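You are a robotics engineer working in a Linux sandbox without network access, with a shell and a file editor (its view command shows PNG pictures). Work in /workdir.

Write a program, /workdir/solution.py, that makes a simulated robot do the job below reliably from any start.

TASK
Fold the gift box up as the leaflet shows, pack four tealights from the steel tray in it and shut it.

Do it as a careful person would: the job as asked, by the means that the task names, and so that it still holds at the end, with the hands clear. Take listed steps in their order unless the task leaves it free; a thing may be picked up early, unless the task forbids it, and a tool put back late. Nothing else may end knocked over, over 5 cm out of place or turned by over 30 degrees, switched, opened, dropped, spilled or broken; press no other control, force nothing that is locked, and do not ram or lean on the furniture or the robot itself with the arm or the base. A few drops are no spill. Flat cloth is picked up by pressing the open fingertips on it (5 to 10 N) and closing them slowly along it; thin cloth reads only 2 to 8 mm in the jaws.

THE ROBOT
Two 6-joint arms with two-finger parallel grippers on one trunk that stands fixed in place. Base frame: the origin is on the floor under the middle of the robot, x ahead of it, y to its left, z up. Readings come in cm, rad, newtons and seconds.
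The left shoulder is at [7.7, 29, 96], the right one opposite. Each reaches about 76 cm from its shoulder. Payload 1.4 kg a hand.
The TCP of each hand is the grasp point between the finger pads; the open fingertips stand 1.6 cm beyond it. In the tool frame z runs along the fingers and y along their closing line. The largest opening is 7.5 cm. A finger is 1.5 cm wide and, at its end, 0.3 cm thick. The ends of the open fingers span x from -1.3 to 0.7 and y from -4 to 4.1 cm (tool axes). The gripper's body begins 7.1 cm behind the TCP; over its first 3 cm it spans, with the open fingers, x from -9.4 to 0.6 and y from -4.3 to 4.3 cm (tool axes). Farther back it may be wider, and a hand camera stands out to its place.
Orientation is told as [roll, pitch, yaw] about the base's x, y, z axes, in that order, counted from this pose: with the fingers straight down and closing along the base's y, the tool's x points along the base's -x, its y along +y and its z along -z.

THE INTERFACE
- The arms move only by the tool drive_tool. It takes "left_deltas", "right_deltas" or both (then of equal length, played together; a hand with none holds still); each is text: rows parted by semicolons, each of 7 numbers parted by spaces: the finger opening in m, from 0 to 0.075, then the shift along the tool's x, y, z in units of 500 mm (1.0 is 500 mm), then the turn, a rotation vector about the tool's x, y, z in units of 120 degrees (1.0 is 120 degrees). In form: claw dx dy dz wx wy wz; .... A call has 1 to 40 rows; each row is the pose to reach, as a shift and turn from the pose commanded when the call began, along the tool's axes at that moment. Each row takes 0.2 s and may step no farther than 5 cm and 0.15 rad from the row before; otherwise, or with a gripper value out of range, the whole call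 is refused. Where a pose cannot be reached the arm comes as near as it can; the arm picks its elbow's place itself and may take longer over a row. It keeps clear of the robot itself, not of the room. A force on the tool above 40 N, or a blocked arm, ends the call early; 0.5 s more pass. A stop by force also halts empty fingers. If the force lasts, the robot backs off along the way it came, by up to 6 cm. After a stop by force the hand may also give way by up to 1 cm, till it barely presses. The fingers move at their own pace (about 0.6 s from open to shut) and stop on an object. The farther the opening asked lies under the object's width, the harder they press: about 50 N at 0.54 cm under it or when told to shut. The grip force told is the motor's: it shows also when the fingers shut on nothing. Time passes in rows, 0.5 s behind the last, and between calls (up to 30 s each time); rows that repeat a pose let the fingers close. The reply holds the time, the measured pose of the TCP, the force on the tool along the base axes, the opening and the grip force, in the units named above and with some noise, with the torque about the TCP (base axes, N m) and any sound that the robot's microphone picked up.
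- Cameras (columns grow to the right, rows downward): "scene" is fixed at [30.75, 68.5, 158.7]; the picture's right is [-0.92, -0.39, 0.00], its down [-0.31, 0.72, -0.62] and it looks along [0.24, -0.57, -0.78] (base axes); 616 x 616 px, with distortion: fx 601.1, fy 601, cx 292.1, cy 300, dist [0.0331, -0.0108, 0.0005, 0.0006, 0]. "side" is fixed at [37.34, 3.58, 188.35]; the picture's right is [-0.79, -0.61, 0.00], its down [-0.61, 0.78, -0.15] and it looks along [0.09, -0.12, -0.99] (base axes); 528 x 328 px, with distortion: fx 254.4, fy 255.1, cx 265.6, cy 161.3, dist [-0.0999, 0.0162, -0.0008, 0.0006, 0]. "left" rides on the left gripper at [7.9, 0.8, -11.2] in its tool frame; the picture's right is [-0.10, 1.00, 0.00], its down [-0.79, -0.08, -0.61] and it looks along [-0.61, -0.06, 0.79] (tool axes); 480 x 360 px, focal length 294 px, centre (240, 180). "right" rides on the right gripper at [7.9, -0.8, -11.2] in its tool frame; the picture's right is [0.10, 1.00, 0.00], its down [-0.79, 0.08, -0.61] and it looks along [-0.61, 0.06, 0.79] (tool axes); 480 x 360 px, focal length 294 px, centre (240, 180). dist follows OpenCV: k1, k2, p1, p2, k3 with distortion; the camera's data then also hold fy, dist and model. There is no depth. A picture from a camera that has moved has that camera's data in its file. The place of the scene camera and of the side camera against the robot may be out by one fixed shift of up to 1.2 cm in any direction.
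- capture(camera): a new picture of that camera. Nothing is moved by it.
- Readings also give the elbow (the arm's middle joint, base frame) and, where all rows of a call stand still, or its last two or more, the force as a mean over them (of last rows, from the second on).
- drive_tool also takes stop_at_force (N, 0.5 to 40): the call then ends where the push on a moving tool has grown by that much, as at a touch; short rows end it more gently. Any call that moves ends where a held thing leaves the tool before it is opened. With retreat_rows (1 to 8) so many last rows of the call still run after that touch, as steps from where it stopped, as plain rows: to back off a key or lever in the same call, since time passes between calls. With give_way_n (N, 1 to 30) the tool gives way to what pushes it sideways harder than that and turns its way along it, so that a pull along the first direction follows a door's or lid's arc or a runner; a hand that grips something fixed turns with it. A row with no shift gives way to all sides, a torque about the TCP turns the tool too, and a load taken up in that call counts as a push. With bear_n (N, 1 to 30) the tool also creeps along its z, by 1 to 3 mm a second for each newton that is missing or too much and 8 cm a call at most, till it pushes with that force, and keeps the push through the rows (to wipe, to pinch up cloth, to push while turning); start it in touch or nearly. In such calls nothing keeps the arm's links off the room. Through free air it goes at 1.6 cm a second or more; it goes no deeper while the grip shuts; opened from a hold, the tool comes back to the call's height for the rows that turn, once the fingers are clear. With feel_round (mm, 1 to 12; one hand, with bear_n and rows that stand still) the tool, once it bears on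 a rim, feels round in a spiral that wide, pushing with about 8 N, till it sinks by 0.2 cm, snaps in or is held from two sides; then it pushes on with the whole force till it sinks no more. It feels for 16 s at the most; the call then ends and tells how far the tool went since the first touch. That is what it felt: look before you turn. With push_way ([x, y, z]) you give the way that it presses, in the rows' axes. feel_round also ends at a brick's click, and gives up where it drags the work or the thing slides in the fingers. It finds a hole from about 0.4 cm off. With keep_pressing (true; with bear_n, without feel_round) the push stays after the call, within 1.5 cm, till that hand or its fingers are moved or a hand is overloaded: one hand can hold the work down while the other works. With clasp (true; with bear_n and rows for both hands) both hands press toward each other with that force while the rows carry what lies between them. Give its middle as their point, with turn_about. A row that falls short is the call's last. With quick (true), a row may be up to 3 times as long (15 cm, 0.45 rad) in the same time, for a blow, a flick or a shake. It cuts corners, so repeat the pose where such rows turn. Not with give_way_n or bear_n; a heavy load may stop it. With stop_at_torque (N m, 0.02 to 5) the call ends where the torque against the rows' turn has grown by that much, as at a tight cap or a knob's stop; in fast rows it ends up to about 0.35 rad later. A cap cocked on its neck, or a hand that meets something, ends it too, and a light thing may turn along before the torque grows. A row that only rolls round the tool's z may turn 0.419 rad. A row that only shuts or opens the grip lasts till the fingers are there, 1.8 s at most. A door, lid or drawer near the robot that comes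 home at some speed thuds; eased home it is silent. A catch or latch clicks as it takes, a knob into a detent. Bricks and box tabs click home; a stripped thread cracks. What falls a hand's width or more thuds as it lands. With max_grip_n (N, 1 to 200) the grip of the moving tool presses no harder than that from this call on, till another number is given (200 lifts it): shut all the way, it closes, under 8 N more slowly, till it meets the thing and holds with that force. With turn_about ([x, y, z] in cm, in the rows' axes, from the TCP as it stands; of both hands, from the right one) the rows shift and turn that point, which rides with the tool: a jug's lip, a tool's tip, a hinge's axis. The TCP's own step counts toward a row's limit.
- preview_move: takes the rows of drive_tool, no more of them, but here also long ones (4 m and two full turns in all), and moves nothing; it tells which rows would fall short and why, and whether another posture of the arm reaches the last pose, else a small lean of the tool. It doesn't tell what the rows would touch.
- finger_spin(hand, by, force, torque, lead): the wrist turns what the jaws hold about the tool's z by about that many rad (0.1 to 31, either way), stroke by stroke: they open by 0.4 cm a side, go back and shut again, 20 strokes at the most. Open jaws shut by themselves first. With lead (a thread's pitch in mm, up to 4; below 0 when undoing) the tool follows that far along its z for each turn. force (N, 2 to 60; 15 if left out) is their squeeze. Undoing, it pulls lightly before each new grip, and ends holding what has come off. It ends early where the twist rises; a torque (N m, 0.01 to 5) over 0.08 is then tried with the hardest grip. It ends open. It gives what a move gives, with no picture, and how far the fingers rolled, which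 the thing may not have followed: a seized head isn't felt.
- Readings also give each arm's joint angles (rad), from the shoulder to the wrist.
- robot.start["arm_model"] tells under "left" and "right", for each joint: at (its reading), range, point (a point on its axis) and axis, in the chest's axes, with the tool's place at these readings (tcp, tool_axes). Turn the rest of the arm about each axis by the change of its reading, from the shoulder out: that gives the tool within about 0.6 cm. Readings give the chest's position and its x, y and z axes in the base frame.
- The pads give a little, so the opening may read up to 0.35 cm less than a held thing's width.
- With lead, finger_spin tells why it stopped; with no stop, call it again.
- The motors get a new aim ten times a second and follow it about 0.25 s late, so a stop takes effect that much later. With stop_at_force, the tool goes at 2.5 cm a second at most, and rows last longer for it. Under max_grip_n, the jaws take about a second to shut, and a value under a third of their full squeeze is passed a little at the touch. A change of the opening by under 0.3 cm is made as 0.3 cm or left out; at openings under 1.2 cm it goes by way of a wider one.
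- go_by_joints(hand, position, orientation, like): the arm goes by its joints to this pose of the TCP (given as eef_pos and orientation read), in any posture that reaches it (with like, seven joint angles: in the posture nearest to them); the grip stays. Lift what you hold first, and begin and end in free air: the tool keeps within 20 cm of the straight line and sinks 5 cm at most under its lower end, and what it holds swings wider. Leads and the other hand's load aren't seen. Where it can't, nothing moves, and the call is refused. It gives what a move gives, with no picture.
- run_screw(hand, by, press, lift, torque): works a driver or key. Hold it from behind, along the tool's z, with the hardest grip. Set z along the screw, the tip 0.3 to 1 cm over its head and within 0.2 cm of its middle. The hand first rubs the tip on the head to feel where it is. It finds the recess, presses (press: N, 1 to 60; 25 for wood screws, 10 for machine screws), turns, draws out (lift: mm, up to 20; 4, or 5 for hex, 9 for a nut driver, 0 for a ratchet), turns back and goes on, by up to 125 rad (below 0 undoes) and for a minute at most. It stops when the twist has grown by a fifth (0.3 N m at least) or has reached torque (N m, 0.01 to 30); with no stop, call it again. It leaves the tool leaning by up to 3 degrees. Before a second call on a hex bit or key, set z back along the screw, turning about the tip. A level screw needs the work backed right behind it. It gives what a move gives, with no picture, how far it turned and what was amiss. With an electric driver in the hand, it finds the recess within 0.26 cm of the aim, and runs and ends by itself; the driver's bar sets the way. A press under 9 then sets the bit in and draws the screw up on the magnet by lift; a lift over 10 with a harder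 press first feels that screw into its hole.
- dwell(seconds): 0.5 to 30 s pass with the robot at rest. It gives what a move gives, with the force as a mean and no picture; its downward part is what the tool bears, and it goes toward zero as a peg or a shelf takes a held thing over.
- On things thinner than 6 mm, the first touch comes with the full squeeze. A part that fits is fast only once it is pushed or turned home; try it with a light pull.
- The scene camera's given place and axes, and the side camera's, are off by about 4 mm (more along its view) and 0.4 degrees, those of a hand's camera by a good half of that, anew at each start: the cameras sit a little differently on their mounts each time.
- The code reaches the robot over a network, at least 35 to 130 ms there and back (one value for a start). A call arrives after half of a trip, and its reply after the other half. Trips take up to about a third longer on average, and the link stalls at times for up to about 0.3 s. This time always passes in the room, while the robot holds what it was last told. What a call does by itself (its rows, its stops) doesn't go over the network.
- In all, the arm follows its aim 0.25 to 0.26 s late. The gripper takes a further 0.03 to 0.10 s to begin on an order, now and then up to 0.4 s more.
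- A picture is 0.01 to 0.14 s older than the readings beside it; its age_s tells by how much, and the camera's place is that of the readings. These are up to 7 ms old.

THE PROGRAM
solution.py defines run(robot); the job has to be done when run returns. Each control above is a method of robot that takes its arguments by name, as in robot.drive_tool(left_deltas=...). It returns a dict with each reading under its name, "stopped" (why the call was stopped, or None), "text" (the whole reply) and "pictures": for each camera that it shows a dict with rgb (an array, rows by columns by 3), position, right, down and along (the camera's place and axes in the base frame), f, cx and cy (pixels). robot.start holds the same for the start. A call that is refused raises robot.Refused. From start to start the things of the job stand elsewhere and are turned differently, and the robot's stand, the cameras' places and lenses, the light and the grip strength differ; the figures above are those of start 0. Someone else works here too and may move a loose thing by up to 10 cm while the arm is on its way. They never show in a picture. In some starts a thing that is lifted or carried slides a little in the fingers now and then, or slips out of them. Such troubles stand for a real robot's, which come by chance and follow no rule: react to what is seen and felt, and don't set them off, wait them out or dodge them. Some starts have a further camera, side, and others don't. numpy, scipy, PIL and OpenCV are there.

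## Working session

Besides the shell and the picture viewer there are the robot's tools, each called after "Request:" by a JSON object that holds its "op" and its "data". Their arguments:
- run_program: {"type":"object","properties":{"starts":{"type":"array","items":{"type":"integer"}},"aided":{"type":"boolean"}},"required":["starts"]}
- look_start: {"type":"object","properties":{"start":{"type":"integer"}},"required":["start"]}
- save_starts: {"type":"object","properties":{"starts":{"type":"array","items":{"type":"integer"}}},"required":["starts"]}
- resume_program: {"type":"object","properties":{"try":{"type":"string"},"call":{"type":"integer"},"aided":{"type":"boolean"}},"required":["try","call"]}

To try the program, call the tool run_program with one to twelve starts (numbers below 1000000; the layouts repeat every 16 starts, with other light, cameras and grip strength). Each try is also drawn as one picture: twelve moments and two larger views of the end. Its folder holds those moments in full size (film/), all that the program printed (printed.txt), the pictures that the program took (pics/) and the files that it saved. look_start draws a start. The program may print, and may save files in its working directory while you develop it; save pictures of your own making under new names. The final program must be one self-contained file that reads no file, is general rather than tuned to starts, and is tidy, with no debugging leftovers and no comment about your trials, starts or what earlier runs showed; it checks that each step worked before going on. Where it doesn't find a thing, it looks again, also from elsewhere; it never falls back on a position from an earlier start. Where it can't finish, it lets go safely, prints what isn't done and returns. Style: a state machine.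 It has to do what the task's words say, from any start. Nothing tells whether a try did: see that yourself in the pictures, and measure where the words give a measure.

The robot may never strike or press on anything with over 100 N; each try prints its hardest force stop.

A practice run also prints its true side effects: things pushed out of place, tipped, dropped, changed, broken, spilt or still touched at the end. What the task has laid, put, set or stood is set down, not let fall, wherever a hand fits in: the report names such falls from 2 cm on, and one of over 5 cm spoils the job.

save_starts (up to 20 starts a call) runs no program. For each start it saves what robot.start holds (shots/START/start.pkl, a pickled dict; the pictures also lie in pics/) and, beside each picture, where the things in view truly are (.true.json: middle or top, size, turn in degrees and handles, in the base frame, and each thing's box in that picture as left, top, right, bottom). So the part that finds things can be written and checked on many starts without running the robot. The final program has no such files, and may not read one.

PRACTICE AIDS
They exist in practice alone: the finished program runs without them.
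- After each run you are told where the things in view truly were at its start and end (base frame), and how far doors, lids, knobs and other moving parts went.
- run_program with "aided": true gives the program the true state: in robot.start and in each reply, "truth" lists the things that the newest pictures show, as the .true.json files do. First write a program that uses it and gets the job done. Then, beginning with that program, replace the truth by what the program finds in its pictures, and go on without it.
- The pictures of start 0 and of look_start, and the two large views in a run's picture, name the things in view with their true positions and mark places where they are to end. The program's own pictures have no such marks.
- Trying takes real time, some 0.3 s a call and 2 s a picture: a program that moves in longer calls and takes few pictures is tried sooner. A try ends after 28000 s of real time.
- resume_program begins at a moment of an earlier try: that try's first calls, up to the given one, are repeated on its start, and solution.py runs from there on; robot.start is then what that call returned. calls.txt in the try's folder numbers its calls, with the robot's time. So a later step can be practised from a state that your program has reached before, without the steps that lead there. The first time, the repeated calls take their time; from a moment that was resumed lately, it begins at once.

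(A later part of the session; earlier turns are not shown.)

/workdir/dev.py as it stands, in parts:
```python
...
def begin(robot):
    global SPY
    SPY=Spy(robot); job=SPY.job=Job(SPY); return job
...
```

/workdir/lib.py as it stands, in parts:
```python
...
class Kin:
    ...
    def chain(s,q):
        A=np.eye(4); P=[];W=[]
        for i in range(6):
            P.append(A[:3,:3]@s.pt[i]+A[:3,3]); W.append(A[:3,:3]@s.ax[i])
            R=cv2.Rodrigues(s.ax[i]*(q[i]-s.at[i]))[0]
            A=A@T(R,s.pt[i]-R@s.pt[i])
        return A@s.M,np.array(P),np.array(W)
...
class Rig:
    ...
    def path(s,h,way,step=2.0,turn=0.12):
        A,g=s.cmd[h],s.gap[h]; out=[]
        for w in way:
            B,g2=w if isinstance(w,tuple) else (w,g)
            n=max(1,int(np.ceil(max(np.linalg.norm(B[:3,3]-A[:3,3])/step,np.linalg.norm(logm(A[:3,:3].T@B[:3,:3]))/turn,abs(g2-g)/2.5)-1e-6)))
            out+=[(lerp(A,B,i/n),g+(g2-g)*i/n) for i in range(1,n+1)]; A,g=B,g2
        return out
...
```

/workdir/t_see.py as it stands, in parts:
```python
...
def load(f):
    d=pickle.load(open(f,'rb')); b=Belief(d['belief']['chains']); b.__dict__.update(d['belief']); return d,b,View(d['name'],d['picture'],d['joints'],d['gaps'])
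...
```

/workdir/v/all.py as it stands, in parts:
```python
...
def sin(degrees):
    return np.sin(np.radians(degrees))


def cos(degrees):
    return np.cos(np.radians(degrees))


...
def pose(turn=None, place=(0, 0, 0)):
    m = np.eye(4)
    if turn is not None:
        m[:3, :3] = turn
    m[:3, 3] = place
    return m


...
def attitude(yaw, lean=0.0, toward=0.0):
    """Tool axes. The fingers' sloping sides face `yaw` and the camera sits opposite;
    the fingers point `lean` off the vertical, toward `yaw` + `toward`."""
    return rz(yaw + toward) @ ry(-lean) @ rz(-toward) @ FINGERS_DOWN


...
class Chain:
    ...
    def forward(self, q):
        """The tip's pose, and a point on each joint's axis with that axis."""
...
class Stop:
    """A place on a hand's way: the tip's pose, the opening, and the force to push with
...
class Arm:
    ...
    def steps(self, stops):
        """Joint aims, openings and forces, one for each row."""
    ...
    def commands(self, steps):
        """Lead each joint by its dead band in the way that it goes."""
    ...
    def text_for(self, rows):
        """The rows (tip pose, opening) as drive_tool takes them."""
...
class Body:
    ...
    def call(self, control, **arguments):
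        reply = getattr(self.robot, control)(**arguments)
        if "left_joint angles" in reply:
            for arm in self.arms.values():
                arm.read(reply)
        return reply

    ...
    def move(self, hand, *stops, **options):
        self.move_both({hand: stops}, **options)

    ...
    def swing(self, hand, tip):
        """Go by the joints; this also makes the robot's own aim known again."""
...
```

```bash
cd /workdir && cat > t_ident.py <<'EOF'
import pickle,numpy as np,glob
np.set_printoptions(linewidth=200,suppress=True,precision=1)
for f in sorted(glob.glob('runs/065_*/ident.pkl')):
    log=pickle.load(open(f,'rb'))
    for hand in('left','right'):
        L=[l for l in log if l[0]==hand]; out=[]
        for j in range(6):
            up=[];dn=[]
            for a,b in zip(L,L[1:]):
                if b[1] in('swing','wait'): continue
                d=b[3][j]-a[3][j]; e=(b[2][j]-b[3][j])*1000
                if d>0.004: up.append(e)
                if d<-0.004: dn.append(e)
            out.append('%5.1f%+5.1f~%.1f'%((np.mean(up)-np.mean(dn))/2,(np.mean(up)+np.mean(dn))/2,np.hypot(np.std(up),np.std(dn))/1.414))
        print(f[5:16],hand[0],' | '.join(out))
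log=pickle.load(open('runs/065_start2/ident.pkl','rb'))
for a,b in list(zip(log,log[1:]))[:36]: print('%5s'%b[1],(b[2]-a[2])*1000,(b[3]-a[3])*1000,(b[2]-b[3])*1000)
EOF
python3 t_ident.py
```

```text
065_start0/ l   4.9 +1.0~2.5 |  22.2 -5.3~4.2 |  18.8 -2.6~3.4 |  20.8 -0.4~4.5 |  20.5 -2.2~10.0 |  15.4 +0.6~8.4
065_start0/ r   6.6 -0.9~2.3 |  25.0 -4.9~3.8 |  16.4 -0.7~5.4 |  19.8 -4.0~7.2 |  20.3 -1.3~5.3 |  15.8 +1.1~6.9
065_start10 l   5.9 +0.5~2.9 |  23.0 -5.3~4.4 |  16.9 -0.5~4.1 |  22.1 -1.7~5.6 |  21.6 +0.2~7.3 |  15.8 +1.1~8.7
065_start10 r   7.7 +1.0~1.9 |  24.6 -5.5~3.6 |  16.8 -2.5~3.5 |  18.9 -1.7~5.5 |  18.9 -1.6~5.5 |  14.7 +2.5~7.6
065_start2/ l   6.9 +0.4~2.0 |  22.6 -5.1~3.7 |  18.4 -1.4~4.0 |  21.0 -0.8~5.9 |  20.0 -0.8~7.2 |  16.8 +1.4~8.8
065_start2/ r   7.0 +0.3~2.2 |  23.2 -4.3~2.7 |  15.7 -2.1~3.0 |  19.3 -1.0~2.7 |  19.2 -2.2~6.6 |  13.1 +1.2~7.0
065_start4/ l   7.7 +0.5~2.2 |  22.8 -4.2~4.2 |  16.9 -3.0~4.3 |  26.6 +0.6~6.3 |  20.4 -0.3~7.5 |  13.3 -0.3~7.3
065_start4/ r   8.3 -0.2~3.0 |  23.4 -5.1~2.5 |  15.8 -1.3~4.4 |  21.6 -0.8~5.4 |  21.3 -0.8~6.0 |  12.5 +3.3~7.3
065_start7/ l   8.0 +0.0~2.7 |  23.5 -4.4~3.3 |  15.4 -2.1~5.9 |  20.9 +0.5~5.2 |  19.0 -1.6~8.1 |  12.9 +0.3~7.4
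065_start7/ r   5.7 +0.3~1.9 |  26.1 -4.0~2.9 |  16.6 -4.9~3.5 |  19.3 -0.9~7.0 |  19.3 -0.6~5.2 |  13.8 +1.4~6.2
065_start9/ l   5.9 -0.2~2.8 |  23.2 -4.2~4.5 |  17.5 -0.7~5.7 |  23.7 -2.6~6.0 |  20.3 +0.2~3.8 |  12.0 -0.3~7.7
065_start9/ r   6.4 +0.6~2.2 |  24.9 -4.9~4.7 |  15.2 -2.3~5.5 |  20.6 +2.3~8.3 |  22.0 -0.8~5.8 |  11.5 +1.8~6.3
    3 [ 16.4  17.8 -22.8 -17.6  19.4  12.8] [  7.   0.   0. -32.   1.  70.] [ 11.1  -7.   -5.9 -22.2  16.2  18.4]
    6 [ 65.2  72.7  56.7 -70.2 -60.2  63.1] [ 70.  44.  38. -73. -22.  63.] [  6.2  21.7  12.8 -19.4 -21.9  18.5]
    6 [-9.8 -8.6 -7.7 -6.4 -5.8  9.8] [-2.  3.  0. -7. -9. 10.] [ -1.6  10.1   5.1 -18.8 -18.7  18.4]
    3 [-20.2 -24.  -13.   19.1 -18.2  13.3] [-12.   0.   0.   0. -18.  16.] [ -9.7 -13.9  -7.9   0.3 -19.   15.6]
    3 [ 23.   18.9 -18.9  21.9  14.3 -22.7] [ 5.  0. -2.  2.  0.  0.] [  8.2   5.  -24.8  20.2  -4.6  -7.1]
 wait [0. 0. 0. 0. 0. 0.] [2. 0. 0. 0. 0. 0.] [  6.2   5.  -24.8  20.2  -4.6  -7.1]
    6 [ 6.   5.4  9.3 -9.3  9.4  7.4] [ 3.  0. -2.  0.  2.  0.] [  9.2  10.4 -13.5  10.9   2.7   0.3]
    1 [ 39.5 -38.5  36.5  49.2 -54.2  36.3] [ 40.  -2.   4.  38. -30.  12.] [  8.7 -26.1  18.9  22.1 -21.4  24.6]
    1 [-79.5 -51.2 -83.7  96.   91.3 -94.3] [-68. -54. -49.  93.  48. -43.] [ -2.8 -23.3 -15.7  25.1  21.9 -26.7]
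    3 [-9.2 -5.3  9.1  5.8  6.9 -6.6] [ -2.  -3.   0.  15.  12. -16.] [-10.  -25.6  -6.6  15.9  16.8 -17.3]
    6 [ 6.3 -7.1  5.5 -8.2  6.9 -8.6] [  0.  -4.   0.  -1.   3. -14.] [ -3.7 -28.7  -1.1   8.7  20.7 -11.9]
 wait [0. 0. 0. 0. 0. 0.] [0. 0. 0. 0. 2. 0.] [ -3.7 -28.7  -1.1   8.7  18.7 -11.9]
    3 [-54.3 -40.3  46.3  35.9 -59.9  37.3] [-49. -42.  28.  28. -23.  10.] [ -9.  -27.   17.2  16.6 -18.2  15.4]
    1 [-8.5 -5.6  6.9 -7.1  8.3  7.3] [-8.  0.  2.  1. -1.  4.] [ -9.5 -32.6  22.1   8.5  -8.8  18.6]
    3 [-7.2  6.8  5.5  6.   6.4 -6.6] [-11.  -3.  14.   0.   0.   0.] [ -5.7 -22.8  13.7  14.5  -2.4  12.1]
    1 [ 53.7  52.8 -47.9   4.8  50.7  45. ] [ 42.  12. -14.   4.  24.  37.] [  6.   18.  -20.3  15.4  24.3  20.1]
swing [ -313.1   161.7  -287.8  -144.    -15.4 -1956. ] [ -304.   162.  -292.  -105.    11. -1856.] [ -3.1  17.7 -16.1 -23.6  -2.2 -80. ]
    1 [-45.2 -53.6  38.9 -53.1 -45.8 -34.5] [-43.  -3.   4. -49. -21. -92.] [ -5.2 -32.9  18.8 -27.7 -26.9 -22.4]
    6 [-5.6 -8.7  5.9 -7.   6.2  9.2] [ -2. -12.  12. -21.  -7.  -5.] [ -8.9 -29.5  12.7 -13.6 -13.8  -8.2]
    3 [ 45.6  39.3 -41.9  58.2  36.   59.6] [32.  1. -4. 21.  7. 33.] [  4.8   8.8 -25.2  23.6  15.2  18.4]
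    6 [ 41.4 -45.1  30.5  44.8  59.1 -38.6] [40. -3.  0. 49. 57. -2.] [  6.2 -33.4   5.3  19.4  17.4 -18.1]
    6 [ 30.5 -39.1  60.  -37.9 -55.5  48.2] [ 28. -42.  46.   0. -19.  16.] [  8.7 -30.5  19.3 -18.5 -19.1  14. ]
 wait [0. 0. 0. 0. 0. 0.] [ 0. -3.  3. -2. -2.  1.] [  8.7 -27.5  16.3 -16.5 -17.1  13. ]
    6 [ 5.1  7.2 -6.9 -7.4  5.6  6.1] [ 5.  0.  0. -8.  0.  7.] [  8.9 -20.2   9.5 -15.8 -11.4  12.1]
    3 [-9.3 -8.7  8.   6.4  8.9  6.3] [0. 0. 0. 0. 2. 2.] [ -0.4 -28.9  17.5  -9.4  -4.5  16.4]
    1 [ 45.9  48.3 -31.   35.6  50.2  47.1] [38.  1. -1.  7. 19. 42.] [  7.4  18.5 -12.6  19.2  26.7  21.5]
    1 [-34.3  51.5  38.3 -34.   31.4  16.5] [-22.  54.   7.   3.  32.  16.] [ -4.9  16.   18.7 -17.8  26.1  22. ]
    1 [ 45.8  53.9 -50.1 -55.4  23.7   0. ] [ 33.  62. -18. -40.  28.   5.] [  7.9   7.9 -13.4 -33.2  21.8  17. ]
 wait [0. 0. 0. 0. 0. 0.] [ 0.  0. -2. -9.  7.  3.] [  7.9   7.9 -11.4 -24.2  14.8  14. ]
    1 [ 0.  -6.3 -6.4 -5.5  0.   0. ] [ 0.  0.  0. -9.  0.  0.] [  7.9   1.5 -17.9 -20.7  14.8  14. ]
    3 [-5.8 -6.9 -5.1 -5.4  0.   0. ] [ 0.  0. -5. -7.  0.  2.] [  2.2  -5.4 -18.  -19.1  14.8  12. ]
    3 [ 5.8  5.3 -5.5 -9.8  0.  -6.7] [ 1.  0. -2. -8.  0.  0.] [  6.9  -0.1 -21.4 -20.9  14.8   5.4]
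    1 [-70.9 -54.1 -96.3 -49.7 -55.8   6.7] [-61. -27. -97. -53. -20.   2.] [ -3.  -27.2 -20.8 -17.6 -21.   10. ]
swing [  498.3  -139.    370.7   -96.6  -433.3 -1098.8] [  498.  -136.   333.   -82.  -424. -1012.] [ -2.7 -30.2  16.9 -32.2 -30.4 -76.8]
    3 [ 51.6 -90.4  89.3  95.8  83.5  84.6] [ 42. -96.  94.  37.  30. -16.] [  6.9 -24.6  12.3  26.5  23.2  23.9]
    1 [ 68.4 -29.6 -67.5 -87.8 -53.3  35.4] [ 69. -28. -35. -40.  -7.  44.] [  6.3 -26.2 -20.2 -21.2 -23.1  15.2]
```

```bash
cd /workdir && cat > t_ident.py <<'EOF'
import pickle,numpy as np,glob
np.set_printoptions(linewidth=200,suppress=True,precision=1)
D=[[] for j in range(6)]; S=[[] for j in range(6)]
for f in sorted(glob.glob('runs/065_*/ident.pkl')):
    log=pickle.load(open(f,'rb'))
    for z,a,b in zip(log,log[1:],log[2:]):
        if b[1] in('swing','wait') or a[1]=='swing' : continue
        for j in range(6):
            d=b[3][j]-a[3][j]; e=(b[2][j]-b[3][j])*1000; dc=b[2][j]-a[2][j]
            if abs(d)>0.004 and d*dc>0: D[j].append((np.sign(d),abs(d)*1000,abs(dc)/b[1]*1000,e,b[1]))
            S[j].append(((b[2][j]-a[3][j])*1000,d*1000))
for j in range(6):
    d=np.array(D[j]); print('J',j+1,'by travel',end=' ')
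    for lo,hi in((4,8),(8,15),(15,30),(30,60),(60,200)):
        o=[]
        for s in(1,-1):
            k=(d[:,0]==s)&(d[:,1]>=lo)&(d[:,1]<hi); o.append('%5.1f~%.1f'%(d[k,3].mean(),d[k,3].std()) if k.sum()>3 else '   -     ')
        print('[%d-%d] %s %s'%(lo,hi,*o),end=' ')
    print('\n    by rate  ',end=' ')
    for lo,hi in((0,4),(4,8),(8,15),(15,30),(30,200)):
        o=[]
        for s in(1,-1):
            k=(d[:,0]==s)&(d[:,2]>=lo)&(d[:,2]<hi); o.append('%5.1f~%.1f'%(d[k,3].mean(),d[k,3].std()) if k.sum()>3 else '   -     ')
        print('[%d-%d] %s %s'%(lo,hi,*o),end=' ')
    s=np.array(S[j]); print('\n    moved vs want',' '.join('%d:%.0f~%.0f'%(c,s[abs(s[:,0]-c)<2.5,1].mean(),s[abs(s[:,0]-c)<2.5,1].std()) for c in range(-40,41,5) if (abs(s[:,0]-c)<2.5).sum()>2))
EOF
python3 t_ident.py
```

```text
J 1 by travel [4-8]   5.9~3.2  -7.3~3.0 [8-15]   8.6~1.3  -6.9~1.8 [15-30]   7.6~2.3  -7.9~2.4 [30-60]   6.2~2.5  -6.3~2.6 [60-200]   7.4~2.0  -4.1~2.0 
    by rate   [0-4]   7.6~1.9  -7.0~3.1 [4-8]   7.3~2.3  -8.0~2.5 [8-15]   7.4~1.9  -7.1~2.5 [15-30]   6.1~2.9  -7.2~1.9 [30-200]   6.5~2.9  -4.5~2.4 
    moved vs want -35:-28~4 -25:-19~2 -20:-11~2 -15:-7~2 -10:-4~2 -5:-2~2 0:0~1 5:1~2 10:2~2 15:5~2 20:12~2 25:18~3 30:22~3 35:29~4 40:33~2
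J 2 by travel [4-8]  18.5~6.7 -28.5~3.7 [8-15]  19.6~2.5 -29.6~3.6 [15-30]  20.2~3.4 -28.4~3.1 [30-60]  19.5~3.4 -27.8~4.2 [60-200]  17.4~4.6 -27.2~5.0 
    by rate   [0-4]    -      -29.2~3.6 [4-8]    -      -29.9~2.6 [8-15]  20.2~4.0 -28.3~3.0 [15-30]  19.2~3.8 -30.4~4.0 [30-200]  18.2~4.2 -25.8~4.0 
    moved vs want -40:-10~3 -35:-5~3 -30:-3~2 -25:-1~1 -20:-1~1 -15:-0~1 -10:1~1 -5:0~1 0:0~1 5:0~1 10:1~1 15:1~1 20:1~1 25:5~3 30:10~4 35:16~4 40:16~3
J 3 by travel [4-8]  16.8~4.2 -20.4~3.2 [8-15]  14.2~4.5 -19.0~3.6 [15-30]  14.5~4.1 -18.6~4.5 [30-60]  14.3~4.4 -18.1~5.2 [60-200]  13.0~3.0 -19.5~4.3 
    by rate   [0-4]  14.5~3.6 -18.5~2.7 [4-8]  13.0~4.1 -18.3~4.5 [8-15]  15.5~3.9 -18.7~3.8 [15-30]  15.2~4.6 -20.4~4.9 [30-200]  13.3~4.4 -19.2~5.0 
    moved vs want -40:-22~5 -35:-16~3 -30:-9~4 -25:-5~4 -20:-2~3 -15:-1~1 -10:-0~1 -5:-1~1 0:-0~2 5:-0~1 10:1~1 15:2~2 20:6~4 25:8~4 30:17~3 35:19~6 40:23~4
J 4 by travel [4-8]  21.1~7.5 -21.7~3.1 [8-15]  21.3~7.0 -21.2~3.6 [15-30]  23.6~4.9 -20.2~4.4 [30-60]  21.2~3.2 -24.7~5.2 [60-200]  25.3~6.4 -22.0~3.7 
    by rate   [0-4]  18.4~3.4 -19.4~3.6 [4-8]  19.8~2.9 -21.7~2.3 [8-15]  20.2~3.8 -22.4~3.2 [15-30]  22.4~2.7 -21.4~4.0 [30-200]  26.6~7.0 -25.4~5.2 
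    moved vs want -40:-18~4 -35:-12~4 -30:-8~4 -25:-4~3 -20:-1~1 -15:-1~2 -10:-0~1 -5:-0~1 0:-0~2 5:0~2 10:1~2 15:2~2 20:3~3 25:6~3 30:10~4 35:17~4 40:16~4
J 5 by travel [4-8]  12.7~8.9 -18.4~4.1 [8-15]  19.9~4.4 -20.5~2.7 [15-30]  22.5~2.8 -21.5~2.3 [30-60]  23.6~2.8 -23.9~3.5 [60-200]    -      -25.1~2.0 
    by rate   [0-4]  12.9~8.0 -20.0~2.4 [4-8]    -      -20.0~2.1 [8-15]  20.4~2.7 -21.5~2.4 [15-30]  23.0~1.6 -22.2~4.0 [30-200]  24.4~2.8 -24.6~3.3 
    moved vs want -40:-18~2 -35:-14~3 -30:-10~2 -25:-7~2 -20:-4~3 -15:-1~2 -10:-1~2 -5:1~2 0:2~3 5:1~2 10:2~2 15:1~1 20:3~2 25:6~2 30:12~3 35:15~2 40:18~2
J 6 by travel [4-8]  15.0~3.1 -14.5~3.8 [8-15]  14.5~3.3 -14.0~2.7 [15-30]  16.2~3.2 -15.9~3.2 [30-60]  17.6~3.8 -19.8~4.9 [60-200]  14.6~3.2 -18.9~3.6 
    by rate   [0-4]  13.5~3.6 -13.3~2.2 [4-8]  14.9~2.5 -13.6~3.5 [8-15]  15.2~2.5 -15.1~2.7 [15-30]  16.4~3.9 -17.1~3.4 [30-200]  19.2~3.4 -20.2~3.8 
    moved vs want -40:-23~3 -35:-19~3 -30:-15~2 -25:-11~3 -20:-7~2 -15:-2~2 -10:-3~2 -5:-0~2 0:-0~1 5:1~2 10:1~2 15:3~3 20:6~3 25:10~3 30:15~2 35:19~3 40:23~4
```

```bash
cd /workdir && grep -v settle runs/064_start14/trace.txt | sed -n '14,34p' | cut -c1-130; echo; cut -c1-200 runs/064_start0/log.txt | sed -n '8,50p'
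```

```text
[22] 28 approach/swing go_by l 9.8,0.1,14.9 err -5.9,-2.6,-9.1 g7.5 N0 |  | 46.1 42.2 170
[24] 30 raise_side/fold_up l 9.4,-0.0,8.3 err 0.3,-0.0,-0.2 g7.5 N0 |  | 46.1 42.2 170
[26] 31 pinch/press_down l 10.3,0.3,0.9 err 0.6,0.3,-0.1 g7.5 N0 |  | 46.1 42.2 170
[29] 35 pinch/press_down l 10.3,0.1,-0.3 err 0.7,0.1,-0.4 g7.5 N0 |  | 46.1 42.2 170
[30] 37 fold_up/pinch l 10.2,0.2,-0.4 err 0.5,0.2,-0.6 g6.6 N14 |  | 46.0 42.3 170
[31] 41 fold_up/pinch l 8.8,0.1,0.4 err -0.4,0.1,-1.3 g4.5 N0 |  | 45.8 42.4 170
[32] 44 pinch/release l 9.8,0.1,8.5 err 0.6,0.1,0.0 g7.3 N0 |  | 45.8 42.4 170
[34] 46 pinch/press_down l 10.1,0.5,0.8 err 0.5,0.5,-0.2 g7.3 N0 |  | 45.8 42.4 170
[37] 50 pinch/press_down l 10.3,0.1,-0.4 err 0.7,0.1,-0.5 g7.3 N0 |  | 45.8 42.4 170
[38] 52 fold_up/pinch l 10.3,0.3,-0.5 err 0.5,0.3,-0.7 g5.5 N5 |  | 45.5 42.5 171
[39] 55 fold_up/pinch l 9.2,0.1,0.1 err -0.7,0.1,-1.3 g3.5 N0 |  | 45.3 42.6 171
[40] 59 pinch/release l 9.8,0.2,8.4 err 0.7,0.2,-0.1 g7.3 N0 |  | 45.3 42.6 171
[42] 61 pinch/press_down l 10.3,0.3,0.8 err 0.6,0.3,-0.2 g7.3 N0 |  | 45.3 42.6 171
[45] 64 pinch/press_down l 10.4,0.1,-0.4 err 0.8,0.1,-0.5 g7.3 N0 |  | 45.3 42.6 171
[46] 67 fold_up/pinch l 10.3,0.2,-0.5 err 0.4,0.2,-0.6 g6.4 N14 |  | 45.2 42.7 171
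[47] 70 fold_up/pinch l 8.9,0.1,0.4 err -0.4,0.1,-1.3 g4.3 N0 |  | 45.0 42.8 171
[48] 74 pinch/release l 9.9,0.1,8.4 err 0.8,0.1,-0.1 g7.2 N0 |  | 45.0 42.8 171
[50] 76 pinch/press_down l 10.0,0.1,0.8 err 0.3,0.1,-0.2 g7.2 N0 |  | 45.0 42.8 171
[52] 79 pinch/press_down l 10.4,0.1,-0.3 err 0.7,0.1,-0.5 g7.3 N0 |  | 45.0 42.8 171
[53] 81 fold_up/pinch l 10.2,0.2,-0.4 err 0.4,0.2,-0.6 g6.3 N12 |  | 44.8 42.8 171
[54] 85 fold_up/pinch l 8.9,0.2,0.3 err -0.4,0.2,-1.3 g4.2 N0 |  | 44.6 43.0 171

[12] tray [ 47.71 -22.46] true ([49.0, -22.2], -171.0)
== move_tray_aside (call 18, t 23, real 30)
[21] tray [ 45.  -41.5] true ([45.9, -41.1], -157.0)
[23] tray [ 45.5 -41. ] true ([45.9, -41.1], -157.0)
== move_tray_aside (call 29, t 35, real 45)
[32] tray [ 44.5 -45. ] true ([45.4, -44.1], -156.0)
== raise_first_side (call 32, t 37, real 48)
[35] fold_up le 101/94 x1 box 0.4 -0.2 1 z0.4 |
[37] fold_up le 80/84 x1 box 0.5 -0.3 1 z0.4 |
[45] fold_up le 80/80 x1 box 0.8 -0.4 -1 z0.4 | s+=9~4(12)
[54] fold_up le 77/81 x1 box 0.8 -0.6 -1 z0.5 | s+=20~3(19)
[63] fold_up le 76/81 x1 box 0.8 -0.5 -0 z0.5 | s+=25~3(24)
[74] fold_up le 78/80 x1 box 0.9 -0.7 -1 z0.5 | s+=34~3(29)
[86] fold_up le 75/80 x1 box 0.8 -0.6 -0 z0.5 | s+=64~2(62)
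   [92] fold_up/flatten !! ['stopped in row 3 (left hand): the arm was blocked (hand on something outside)']
TROUBLE Stopped stopped in row 3 (left hand): the arm was blocked (hand on something outside); the commanded pose is now the measured one in raise_first_side/raise_side/fold_up
== raise_first_side (call 94, t 142, real 199)
[96] fold_up le 91/88 x1 box 0.6 -0.6 -1 z0.5 |
[98] fold_up le 75/80 x1 box 0.7 -0.6 -1 z0.4 |
[109] fold_up le 85/88 x1 box -0.3 -0.8 -0 z0.5 | s+=86~1(71)*
== bring_box (call 109, t 162, real 225)
[113] carry le 59/121 x2 LOST box -0.3 -0.8 -0 z0.5 | s+=86~1(71)*
TROUBLE Lost the box is not where it was in bring_box/carry/look
[117] survey/<genexpr> sc 168/251 x2 box -0.2 -0.6 2 z0.5 | s+=86~1(71)* be+=-9~1(-1)*
[118] survey/<genexpr> si 0/152 x2 LOST box -0.2 -0.6 2 z0.5 | s+=86~1(71)* be+=-9~1(-1)*
[119] survey/<genexpr> le 181/190 x1 box -0.2 -0.8 2 z0.6 | s+=86~1(71)* be+=-9~1(-1)*
[120] survey/<genexpr> ri 169/143 x1 box -0.2 -0.7 2 z0.7 | s+=85~1(71)* be+=-9~1(-1)*
== bring_box (call 120, t 170, real 237)
[124] carry le 59/125 x2 LOST box -0.2 -0.7 2 z0.7 | s+=85~1(71)* be+=-9~1(-1)*
TROUBLE Lost the box is not where it was in bring_box/carry/look
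[128] survey/<genexpr> sc 169/223 x2 box -0.2 -0.7 2 z0.6 | s+=85~1(71)* be+=-10~1(-1)*
[129] survey/<genexpr> si 0/151 x2 LOST box -0.2 -0.7 2 z0.6 | s+=85~1(71)* be+=-10~1(-1)*
[130] survey/<genexpr> le 178/187 x1 box -0.0 -0.8 2 z0.7 | s+=85~1(71)* be+=-10~1(-1)*
[131] survey/<genexpr> ri 169/143 x1 box -0.0 -0.7 2 z0.7 | s+=85~1(71)* be+=-9~1(-1)*
== bring_box (call 131, t 180, real 250)
[135] carry le 59/125 x2 LOST box -0.0 -0.7 2 z0.7 | s+=85~1(71)* be+=-9~1(-1)*
TROUBLE Lost the box is not where it was in bring_box/carry/look
END bring_box call 135 t 185 real 255 bk=0 fr=0 in=-0 be-=0 fe-=0 w-=0 s-=0 lid=-0 fl=0 be+=-1 fe+=-1 w+=0 s+=71 rim=-0 | 52.8 27.2 -169
```

```bash
cd /workdir && grep -n "def " old/ex2.py | head -60; grep -n "def nick" -A32 old/ex2.py | head -120
```

```text
4:    def __init__(s,b): s.b=b; s.be=b.belief; s.spy=b.robot
5:    def ang(s,name):
7:    def tot(s,name): return s.ang('rim')+s.ang('inner') if name in('rim','inner') else s.ang(name)
8:    def cheat(s,shift=0.7):
12:    def goto(s,H,name,along):
15:    def pinch(s,H,name,along,r,yaw,d=None,tmax=30,end=None,N=16,P=30,hold=0,top=None,step=1):
22:        def S(t,g,P,share=1.0,gap=None,v=1.0):
24:        def state():
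27:        def txt():
37:        def geom(A):
57:    def park(s,H):
61:    def hold(s,H,xy,att,P=15,see=True):
69:    def unhold(s,H):
72:def leaning(yaw,toward,lean): return rz(toward)@ry(lean)@rz(-toward)@attitude(yaw)
73:def spheres_of(arm,tip,near=None):
76:def gap_between(A,B): return (np.linalg.norm(A[0][:,None]-B[0],axis=2)-A[1][:,None]-B[1]).min()
77:def card_points(be,angles=None):
79:def choose_hold(b,H,places,others,cards):
90:def hold_at(x,H,T,P=22):
94:def flatten(s,H,name,along,r,yaw,target,d=5.2,t1=28,N=25,P=26,hold=0):
99:    def S(t,g,P,share=1.0,gap=None,v=1.0):
101:    def state():
104:    def txt():
109:    def gap(A,t):
119:def carry(s,H,name,goal,along=0):
127:def ear_way(b,H,name,box=None):
130:    def at(A,off=0,z=1.2):
138:def trace(b,H,stops,limit=4,gain=0.5,tag=''):
143:def ear(s,H,name,end=155,air=False):
153:def u(A): return np.array([-cos(A),sin(A)])
154:def chain_point(th,phi,s,off=0.13):
156:def nudge(s,H,name,along=-2,to=0.5):
162:    def __init__(s,b,H):
164:    def F(s,t,xz,g=0): return s.C@pose(ry(-t)@attitude(s.yaw),[xz[0]+g/2*cos(t),0,xz[1]+g/2*sin(t)])
165:    def outer(s,t,xz,g,f=(0,0),v=1.5): return Stop(s.F(t,xz,g),g,s.C[:3,:3]@[f[0],0,f[1]],v,-s.side*g/2)
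166:    def inner(s,t,xz,g,f=(0,0),v=1.5): return Stop(s.F(t,xz,-g),g,s.C[:3,:3]@[f[0],0,f[1]],v,s.side*g/2)
167:def rake(x,H,r):
169:    def edge(th,phi): return chain_point(th,phi,4.68)-1.1*u(125)-[0.3,0]
181:def tuck(x,H,r,S=3.6):
183:    def st(th,phi,t,f=0,extra=0,lift=0):
194:def grip_front(x,H,X=0):
197:def ear_b(x,H,name,end=166,lead=2.85,z=3.0,rad=2.9):
200:    def at(e,off=0,up=0,out=0.7):
210:def easy_yaw(a,places,yaws):
211:    def cost(y):
217:def ear_c(x,H,name,end=160,z=3.2,rad=3.0):
221:    def at(e,off=0,up=0):
231:def drag_tray(x,goal):
237:def ear_p(x,H,name,end=162,z=3.2,rad=3.0,g=4):
241:    def at(e,off=0,up=0):
251:def move_box(x,H,goal):
254:def raise_panel(x,H,name,along,r,target,want):
264:def lid_point(th,phi,s,off=0.13): return [0,0.13]+4.77*u(th)+s*u(th+phi)+off*u(th+phi-90)
266:    def __init__(s,b,H):
268:def lift_lid(x,H):
270:    def at(A,g,back=0):
277:def shut_lid(x,H,O):
292:def pack(x,H):
294:    def lights(v,h=2.1): return v.find_tealights(be.camera(v)[0],be.table+h)
295:    def at(p,h,back=0,g=7,v=2.5,lean=None):
```

```bash
cd /workdir && for s in 0 4 8; do grep -v settle runs/064_start$s/trace.txt | grep -E "flatten" | cut -c1-130 | head -17; echo; done; sed -n 15,56p old/ex2.py; sed -n 94,118p old/ex2.py; sed -n 254,263p old/ex2.py
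```

```text
[87] 133 flatten/press_down l 7.7,0.1,0.8 err 0.4,0.1,-0.2 g7.5 N0 |  | 52.7 27.2 -169
[91] 138 flatten/press_down l 7.6,-0.1,0.1 err 0.3,-0.1,-0.1 g7.5 N0 |  | 52.7 27.2 -169
[92] 140 fold_up/flatten l 7.0,-0.0,0.6 err -0.1,-0.0,0.1 g6.4 N0 |  | 52.7 27.2 -169
[99] 146 flatten/press_down l 7.8,0.2,0.6 err 0.5,0.2,-0.4 g7.5 N0 |  | 52.8 27.2 -169
[102] 150 flatten/press_down l 7.8,-0.1,0.1 err 0.5,-0.1,-0.1 g7.5 N0 |  | 52.8 27.2 -169
[103] 152 fold_up/flatten l 7.6,-0.2,0.1 err 0.4,-0.2,-0.4 g6.1 N0 | s+=64 | 52.8 27.2 -169
[104] 153 fold_up/flatten l 6.5,-0.2,1.0 err -0.0,-0.2,0.0 g5.2 N0 | s+=86 | 52.8 27.2 -169
[105] 155 fold_up/flatten l 5.8,-0.2,1.0 err -0.1,-0.1,-0.1 g3.9 N0 | s+=104 | 52.8 27.2 -169
[106] 156 fold_up/flatten l 5.4,-0.2,0.8 err 0.1,-0.1,-0.1 g3.0 N4 | s+=125 | 52.8 27.2 -169
[107] 158 fold_up/flatten l 5.7,-0.2,0.7 err 0.7,-0.2,0.0 g2.1 N6 | be+=-1 fe+=-1 s+=135 | 52.8 27.2 -169
[108] 162 flatten/release l 9.5,-0.1,8.5 err 0.4,-0.1,-0.0 g7.5 N0 | s+=71 | 52.8 27.2 -169

[85] 136 flatten/press_down l -7.0,-0.5,0.8 err 0.4,-0.5,-0.2 g7.5 N0 |  | 32.2 12.9 -170
[88] 140 flatten/press_down l -7.3,0.2,-0.3 err 0.1,0.2,-0.4 g7.5 N0 |  | 32.2 12.9 -170
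[89] 141 fold_up/flatten l -6.9,0.3,0.2 err 0.1,0.3,-0.4 g6.7 N0 |  | 32.3 12.9 -170
[90] 143 fold_up/flatten l -6.2,0.1,0.7 err 0.2,0.1,-0.4 g5.7 N0 | s-=84 | 32.3 12.9 -170
[91] 145 fold_up/flatten l -5.3,-0.1,0.8 err 0.2,-0.1,-0.5 g4.4 N0 | s-=107 | 32.3 12.9 -170
[92] 146 fold_up/flatten l -4.9,-0.0,0.6 err 0.1,-0.0,-0.5 g3.2 N0 | s-=124 | 32.3 12.8 -170
[93] 148 fold_up/flatten l -4.8,-0.1,0.4 err -0.3,-0.1,-0.4 g2.3 N5 | be-=-5 fe-=-5 s-=137 | 32.3 12.8 -170
[94] 152 flatten/release l -9.6,-0.0,8.4 err -0.4,-0.0,-0.1 g7.5 N0 | be-=-1 fe-=-1 s-=71 | 32.1 12.8 -170
[96] 155 flatten/press_down l -6.2,-0.5,0.8 err 0.5,-0.5,-0.2 g7.5 N0 |  | 32.1 12.8 -170
[99] 159 flatten/press_down l -6.5,0.0,-0.2 err 0.2,0.0,-0.4 g7.5 N0 |  | 32.1 12.8 -170
[100] 160 fold_up/flatten l -6.2,0.1,0.2 err 0.0,0.1,-0.3 g7.1 N0 |  | 32.2 12.8 -170
[101] 162 fold_up/flatten l -5.4,-0.0,0.7 err 0.2,-0.0,-0.4 g5.8 N0 | s-=94 | 32.2 12.8 -170
[102] 163 fold_up/flatten l -4.5,-0.2,0.8 err 0.3,-0.2,-0.5 g4.5 N0 | s-=116 | 32.2 12.8 -170
[103] 165 fold_up/flatten l -4.1,-0.2,0.7 err 0.2,-0.2,-0.4 g3.5 N3 | s-=135 | 32.2 12.8 -170
[104] 166 fold_up/flatten l -4.5,-0.3,0.5 err -0.8,-0.3,-0.3 g2.4 N6 | be-=-11 fe-=-11 s-=140 | 32.1 12.7 -170
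[105] 170 flatten/release l -9.7,-0.2,8.7 err -0.5,-0.2,0.2 g7.5 N0 | be-=1 fe-=1 s-=77 | 31.8 12.5 -170
[107] 172 flatten/press_down l -6.4,-0.6,1.1 err 0.3,-0.6,0.1 g7.5 N0 |  | 31.8 12.5 -170


    def pinch(s,H,name,along,r,yaw,d=None,tmax=30,end=None,N=16,P=30,hold=0,top=None,step=1):
        b=s.b; a=b.arms[H]; be=s.be; spy=s.spy
        C=crease_frame(be,name,along)
        b.move(H,Stop(C@pose(attitude(yaw,0),[-1,0,8]),7.5)); s.cheat(); look(b,H)
        C=crease_frame(be,name,along); a0=max(0,s.tot(name))
        dmax=7.0-r*cos(a0)-(0.3 if a0>5 else 0); d=dmax if d is None else min(d,dmax)
        side=np.sign((attitude(yaw)[:,1])[0]); t0=0
        def S(t,g,P,share=1.0,gap=None,v=1.0):
            return Stop(C@pose(ry(t+t0)@attitude(yaw,0),[d-g/2*cos(t),0,0.26+g/2*sin(t)]),gap,[0,0,-P],v,side*g/2*share)
        def state():
            m=inverse(C)@a.tip; y=m[:3,1]*side
            return -np.degrees(np.arcsin(y[2])),m[:3,3]+y*a.opening/2
        def txt():
            t,p=state(); return '%.0f(g%.1f t%.0f x%.1f)'%(s.tot(name),a.opening,t,p[0])
        b.move(H,Stop(C@pose(attitude(yaw,0),[d-3.75,0,1]),7.5)); b.settle(H)
        b.move(H,S(-2,7.5,0,v=0.7),S(-2,7.5,20,0)); print('%s yaw %d a0 %.0f d %.2f: down %s'%(name,yaw,a0,d,txt()),end=' ')
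        t0=state()[0]+2; g0=d+r*cos(a0); sh=0.4 if a0<5 else 0.9
        rows=a.commands(a.steps([S(-2,7.5,26,sh)]))
        rows+=[(q[0],max(0,g0-2.0)) for q in a.commands(a.steps([S(-2,g0,26,sh)]*5))]
        b.play({H:rows},max_grip_n=N); a.gap=g0-2; print('catch',txt(),end=' ')
        if a0<5: d=a.opening-r
        ov=r*sin(a0)
        def geom(A):
            x,z=d+r*cos(A),r*sin(A); c=np.hypot(x,z)
            return np.degrees(np.arctan2(z,x)-np.arcsin(ov/c))-2*max(0,1-(A-a0)/30),np.sqrt(c*c-ov*ov)
        path=[]
        for A in np.arange(a0,top or 120,5):
            t,g=geom(A)
            if t>tmax: break
            path.append((t,g))
            if A-t>65: break
        if end is not None:
            t,g=path[-1]; gend=max(0.25,d*cos(t)+r*cos(end-t)+0.26)
            for gg in np.linspace(g,gend,7)[1:]: path.append((t,gg))
        for i in range(0,len(path),step):
            try: b.move(H,*[S(t,g,P,gap=max(0,g-2,path[-1][1]-0.3 if end else 0),v=0.6) for t,g in path[i:i+step]]); print(txt(),end=' ')
            except Stopped: t,g=state()[0],a.opening; hold=0; break
            t,g=path[min(i+step,len(path))-1]
        for h in range(hold if a.opening<g+0.6 else 0): b.wait(15); print('hold',txt(),end=' ')
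        a.gap=a.opening; b.move(H,S(t,6.5,P*0.6,gap=6.5,v=0.5),S(t,6.5,0))
        m=S(t,6.5,0); m.tip=m.tip@pose(place=(0,0,-5)); b.move(H,m,Stop(C@pose(attitude(yaw,0),[-1,0,9]),7.5))
        b.view(H); print('\n   -> rest',spy.angles(),spy.box())
def flatten(s,H,name,along,r,yaw,target,d=5.2,t1=28,N=25,P=26,hold=0):
    b=s.b; a=b.arms[H]; be=s.be; spy=s.spy
    C=crease_frame(be,name,along)
    b.move(H,Stop(C@pose(attitude(yaw,0),[0.5,0,9]),7.5)); s.cheat(); look(b,H)
    C=crease_frame(be,name,along); a0=max(0,s.tot(name)); d=min(d,6.7-r*cos(a0)); side=np.sign((attitude(yaw)[:,1])[0]); t0=0
    def S(t,g,P,share=1.0,gap=None,v=1.0):
        return Stop(C@pose(ry(t+t0)@attitude(yaw,0),[d-g/2*cos(t),0,0.26+g/2*sin(t)]),gap,[0,0,-P],v,side*g/2*share)
    def state():
        m=inverse(C)@a.tip; y=m[:3,1]*side
        return -np.degrees(np.arcsin(y[2])),m[:3,3]+y*a.opening/2
    def txt():
        t,p=state(); return '%.0f(g%.1f t%.0f x%.1f)'%(s.tot(name),a.opening,t,p[0])
    b.move(H,Stop(C@pose(attitude(yaw,0),[d-3.75,0,1]),7.5)); b.settle(H)
    b.move(H,S(-2,7.5,0,v=0.7),S(-2,7.5,20,0),max_grip_n=N); print('%s yaw %d a0 %.0f d %.2f: down %s'%(name,yaw,a0,d,txt()),end=' ')
    t0=state()[0]+2
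    def gap(A,t):
        if A-t<90: return d*cos(t)+r*cos(A-t)-0.25
        return (d*sin(A)+0.13*(1+cos(A))-0.3*cos(A-t))/sin(A-t)-0.4
    b.move(H,S(0,7.5,P),S(5,gap(a0,5),P,gap=gap(a0,5)))
    for A in np.linspace(a0,target,5)[1:]:
        t=min(t1,5+(A-a0)*0.5); g=gap(A,t); b.move(H,S(t,g,P,gap=g,v=0.6)); print('%.0f:'%A,txt(),end=' ')
    if hold: b.wait(hold); print('hold',txt(),end=' ')
    b.move(H,S(t,7.5,P*0.6,gap=7.5,v=0.5),S(10,7.5,P*0.3),S(10,7.5,0))
    m=S(10,7.5,0); m.tip=m.tip@pose(place=(0,0,-5)); b.move(H,m,Stop(C@pose(attitude(yaw,0),[0.5,0,9]),7.5))
    b.view(H); print('\n   -> rest',spy.angles(),spy.box())
def raise_panel(x,H,name,along,r,target,want):
    yaw=x.goto(H,name,along)
    for k in range(6):
        a0=x.ang(name)
        if a0>=want: break
        if a0<8: x.pinch(H,name,along,r,yaw,top=40,step=9)
        elif a0<22: x.pinch(H,name,along,r,yaw,tmax=35,step=4)
        elif a0<55: x.pinch(H,name,along,r,yaw,d=3.4,tmax=36,end=135,N=14,step=5)
        else: flatten(x,H,name,along,r,yaw,target,d=4.6)
        if a0>=55: break
```

```bash
cd /workdir && grep -h "!!" runs/064_start*/log.txt | cut -c1-220; for s in 0 2 4 5 8; do n=$(grep "release !!" runs/064_start$s/log.txt | head -1 | sed 's/.*\[\([0-9]*\)\] .*/\1/'); [ -n "$n" ] && echo start $s && grep -B6 -m1 "^\[$n\]" runs/064_start$s/trace.txt | cut -c1-130; done; grep -v settle runs/064_start0/trace.txt | sed -n '/^\[7[5-9]\]/,/^\[85\]/p' | cut -c1-130
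```

```text
   [92] fold_up/flatten !! ['stopped in row 3 (left hand): the arm was blocked (hand on something outside)']
   [18] approach/swing !! ['the right forearm leant on something, up to 24 N', 'stopped (right hand): the arm was blocked']
   [19] locate_tray/approach !! ['the right forearm leant on something, up to 5 N']
   [154] pinch/release !! ['stopped in row 1 (left hand): the force on the tool passed its limit at 58 N (the readings are from after the stop)']
   [169] fold_up/flatten !! ['stopped in row 1 (left hand): the force on the tool passed its limit at 40 N (the readings are from after the stop)']
   [89] fold_up/pinch !! ['stopped in row 2 (left hand): the force on the tool passed its limit at 40 N (the readings are from after the stop)']
   [17] move_tray_aside/slide_tray !! ['the right forearm leant on something, up to 8 N']
   [18] move_tray_aside/slide_tray !! ['the right forearm leant on something, up to 47 N', 'stopped in row 7 (right hand): the arm was blocked (forearm on something outside)']
   [19] recover/let_go !! ['the right forearm leant on something, up to 31 N']
   [20] let_go/rise !! ['the right forearm leant on something, up to 44 N', 'stopped in row 4 (right hand): the arm was blocked (forearm on something outside)']
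   [22] let_go/rise !! ['the right forearm leant on something, up to 28 N']
   [23] approach/swing !! ['the right forearm leant on something, up to 51 N', 'stopped (right hand): the arm was blocked']
   [24] locate_tray/approach !! ['the right forearm leant on something, up to 9 N']
   [26] approach/swing !! ['the right forearm leant on something, up to 4 N']
   [19] move_tray_aside/slide_tray !! ['the right forearm leant on something, up to 11 N', 'stopped in row 7 (right hand): the arm was blocked']
   [21] let_go/rise !! ['the right forearm leant on something, up to 9 N']
[75] 113 pinch/press_down l 9.8,-0.1,0.9 err 0.6,-0.1,-0.1 g7.5 N0 |  | 52.7 27.2 -169
[79] 118 pinch/press_down l 9.6,-0.3,0.1 err 0.4,-0.3,-0.0 g7.5 N0 |  | 52.7 27.2 -169
[80] 120 fold_up/pinch l 9.2,-0.3,-0.3 err 0.3,-0.3,-0.4 g5.5 N8 | s+=40 | 52.7 27.2 -169
[81] 121 fold_up/pinch l 8.3,-0.3,0.2 err -0.4,-0.3,-0.6 g3.9 N0 | s+=75 | 52.7 27.2 -169
[82] 123 fold_up/pinch l 7.2,-0.4,0.8 err -0.9,-0.4,-0.6 g3.0 N0 | s+=97 | 52.7 27.2 -169
[83] 125 fold_up/pinch l 6.9,-0.4,0.6 err -0.2,-0.4,-0.4 g1.2 N7 | s+=114 | 52.7 27.2 -169
[84] 127 fold_up/pinch l 7.1,-0.4,0.4 err 0.7,-0.4,-0.2 g1.0 N6 | s+=115 | 52.7 27.2 -169
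[85] 131 pinch/release l 9.9,-0.1,8.6 err 0.8,-0.1,0.1 g7.5 N0 | s+=62 | 52.7 27.2 -169
```

```bash
cd /workdir && cat > solution.py <<'EOF'
import sys; sys.path.insert(0,'/workdir')
import dev, pickle
from dev import *
def run(robot):
    job=dev.begin(robot); arm=job.arms['right']; log=[]
    print('start',arm.joints,arm.chain.forward(arm.joints)[1][2:5].ravel())
    job.swing('right',pose(attitude(0),(30,-28,98)))
    for R,z in((28,79),(36,79),(44,79),(36,86),(36,98)):
        def at(b): return pose(attitude(b,30),np.r_[arm.chain.points[0][:2]+(R+5.3)*np.array([cos(b),sin(b)]),z-0.3])
        job.swing('right',at(0)); job.move('right',Stop(at(-8)))
        for b in np.arange(-10,-36,-1.5):
            r=job.call('drive_tool',right_deltas=arm.text_for(arm.commands(arm.steps([Stop(at(b))]))))
            if 'leant' in r['text'] or r['stopped']:
                P=arm.chain.forward(arm.joints)[1]; print('HIT R',R,'z',z,'b',b,'elbow',P[2],'J4',P[3],'wrist',P[4]); break
        else: print('free',R,z)
        job.move('right',Stop(at(0)))
    job.swing('right',pose(attitude(0),(30,-28,98)))
EOF
```

```text
(no output)
```

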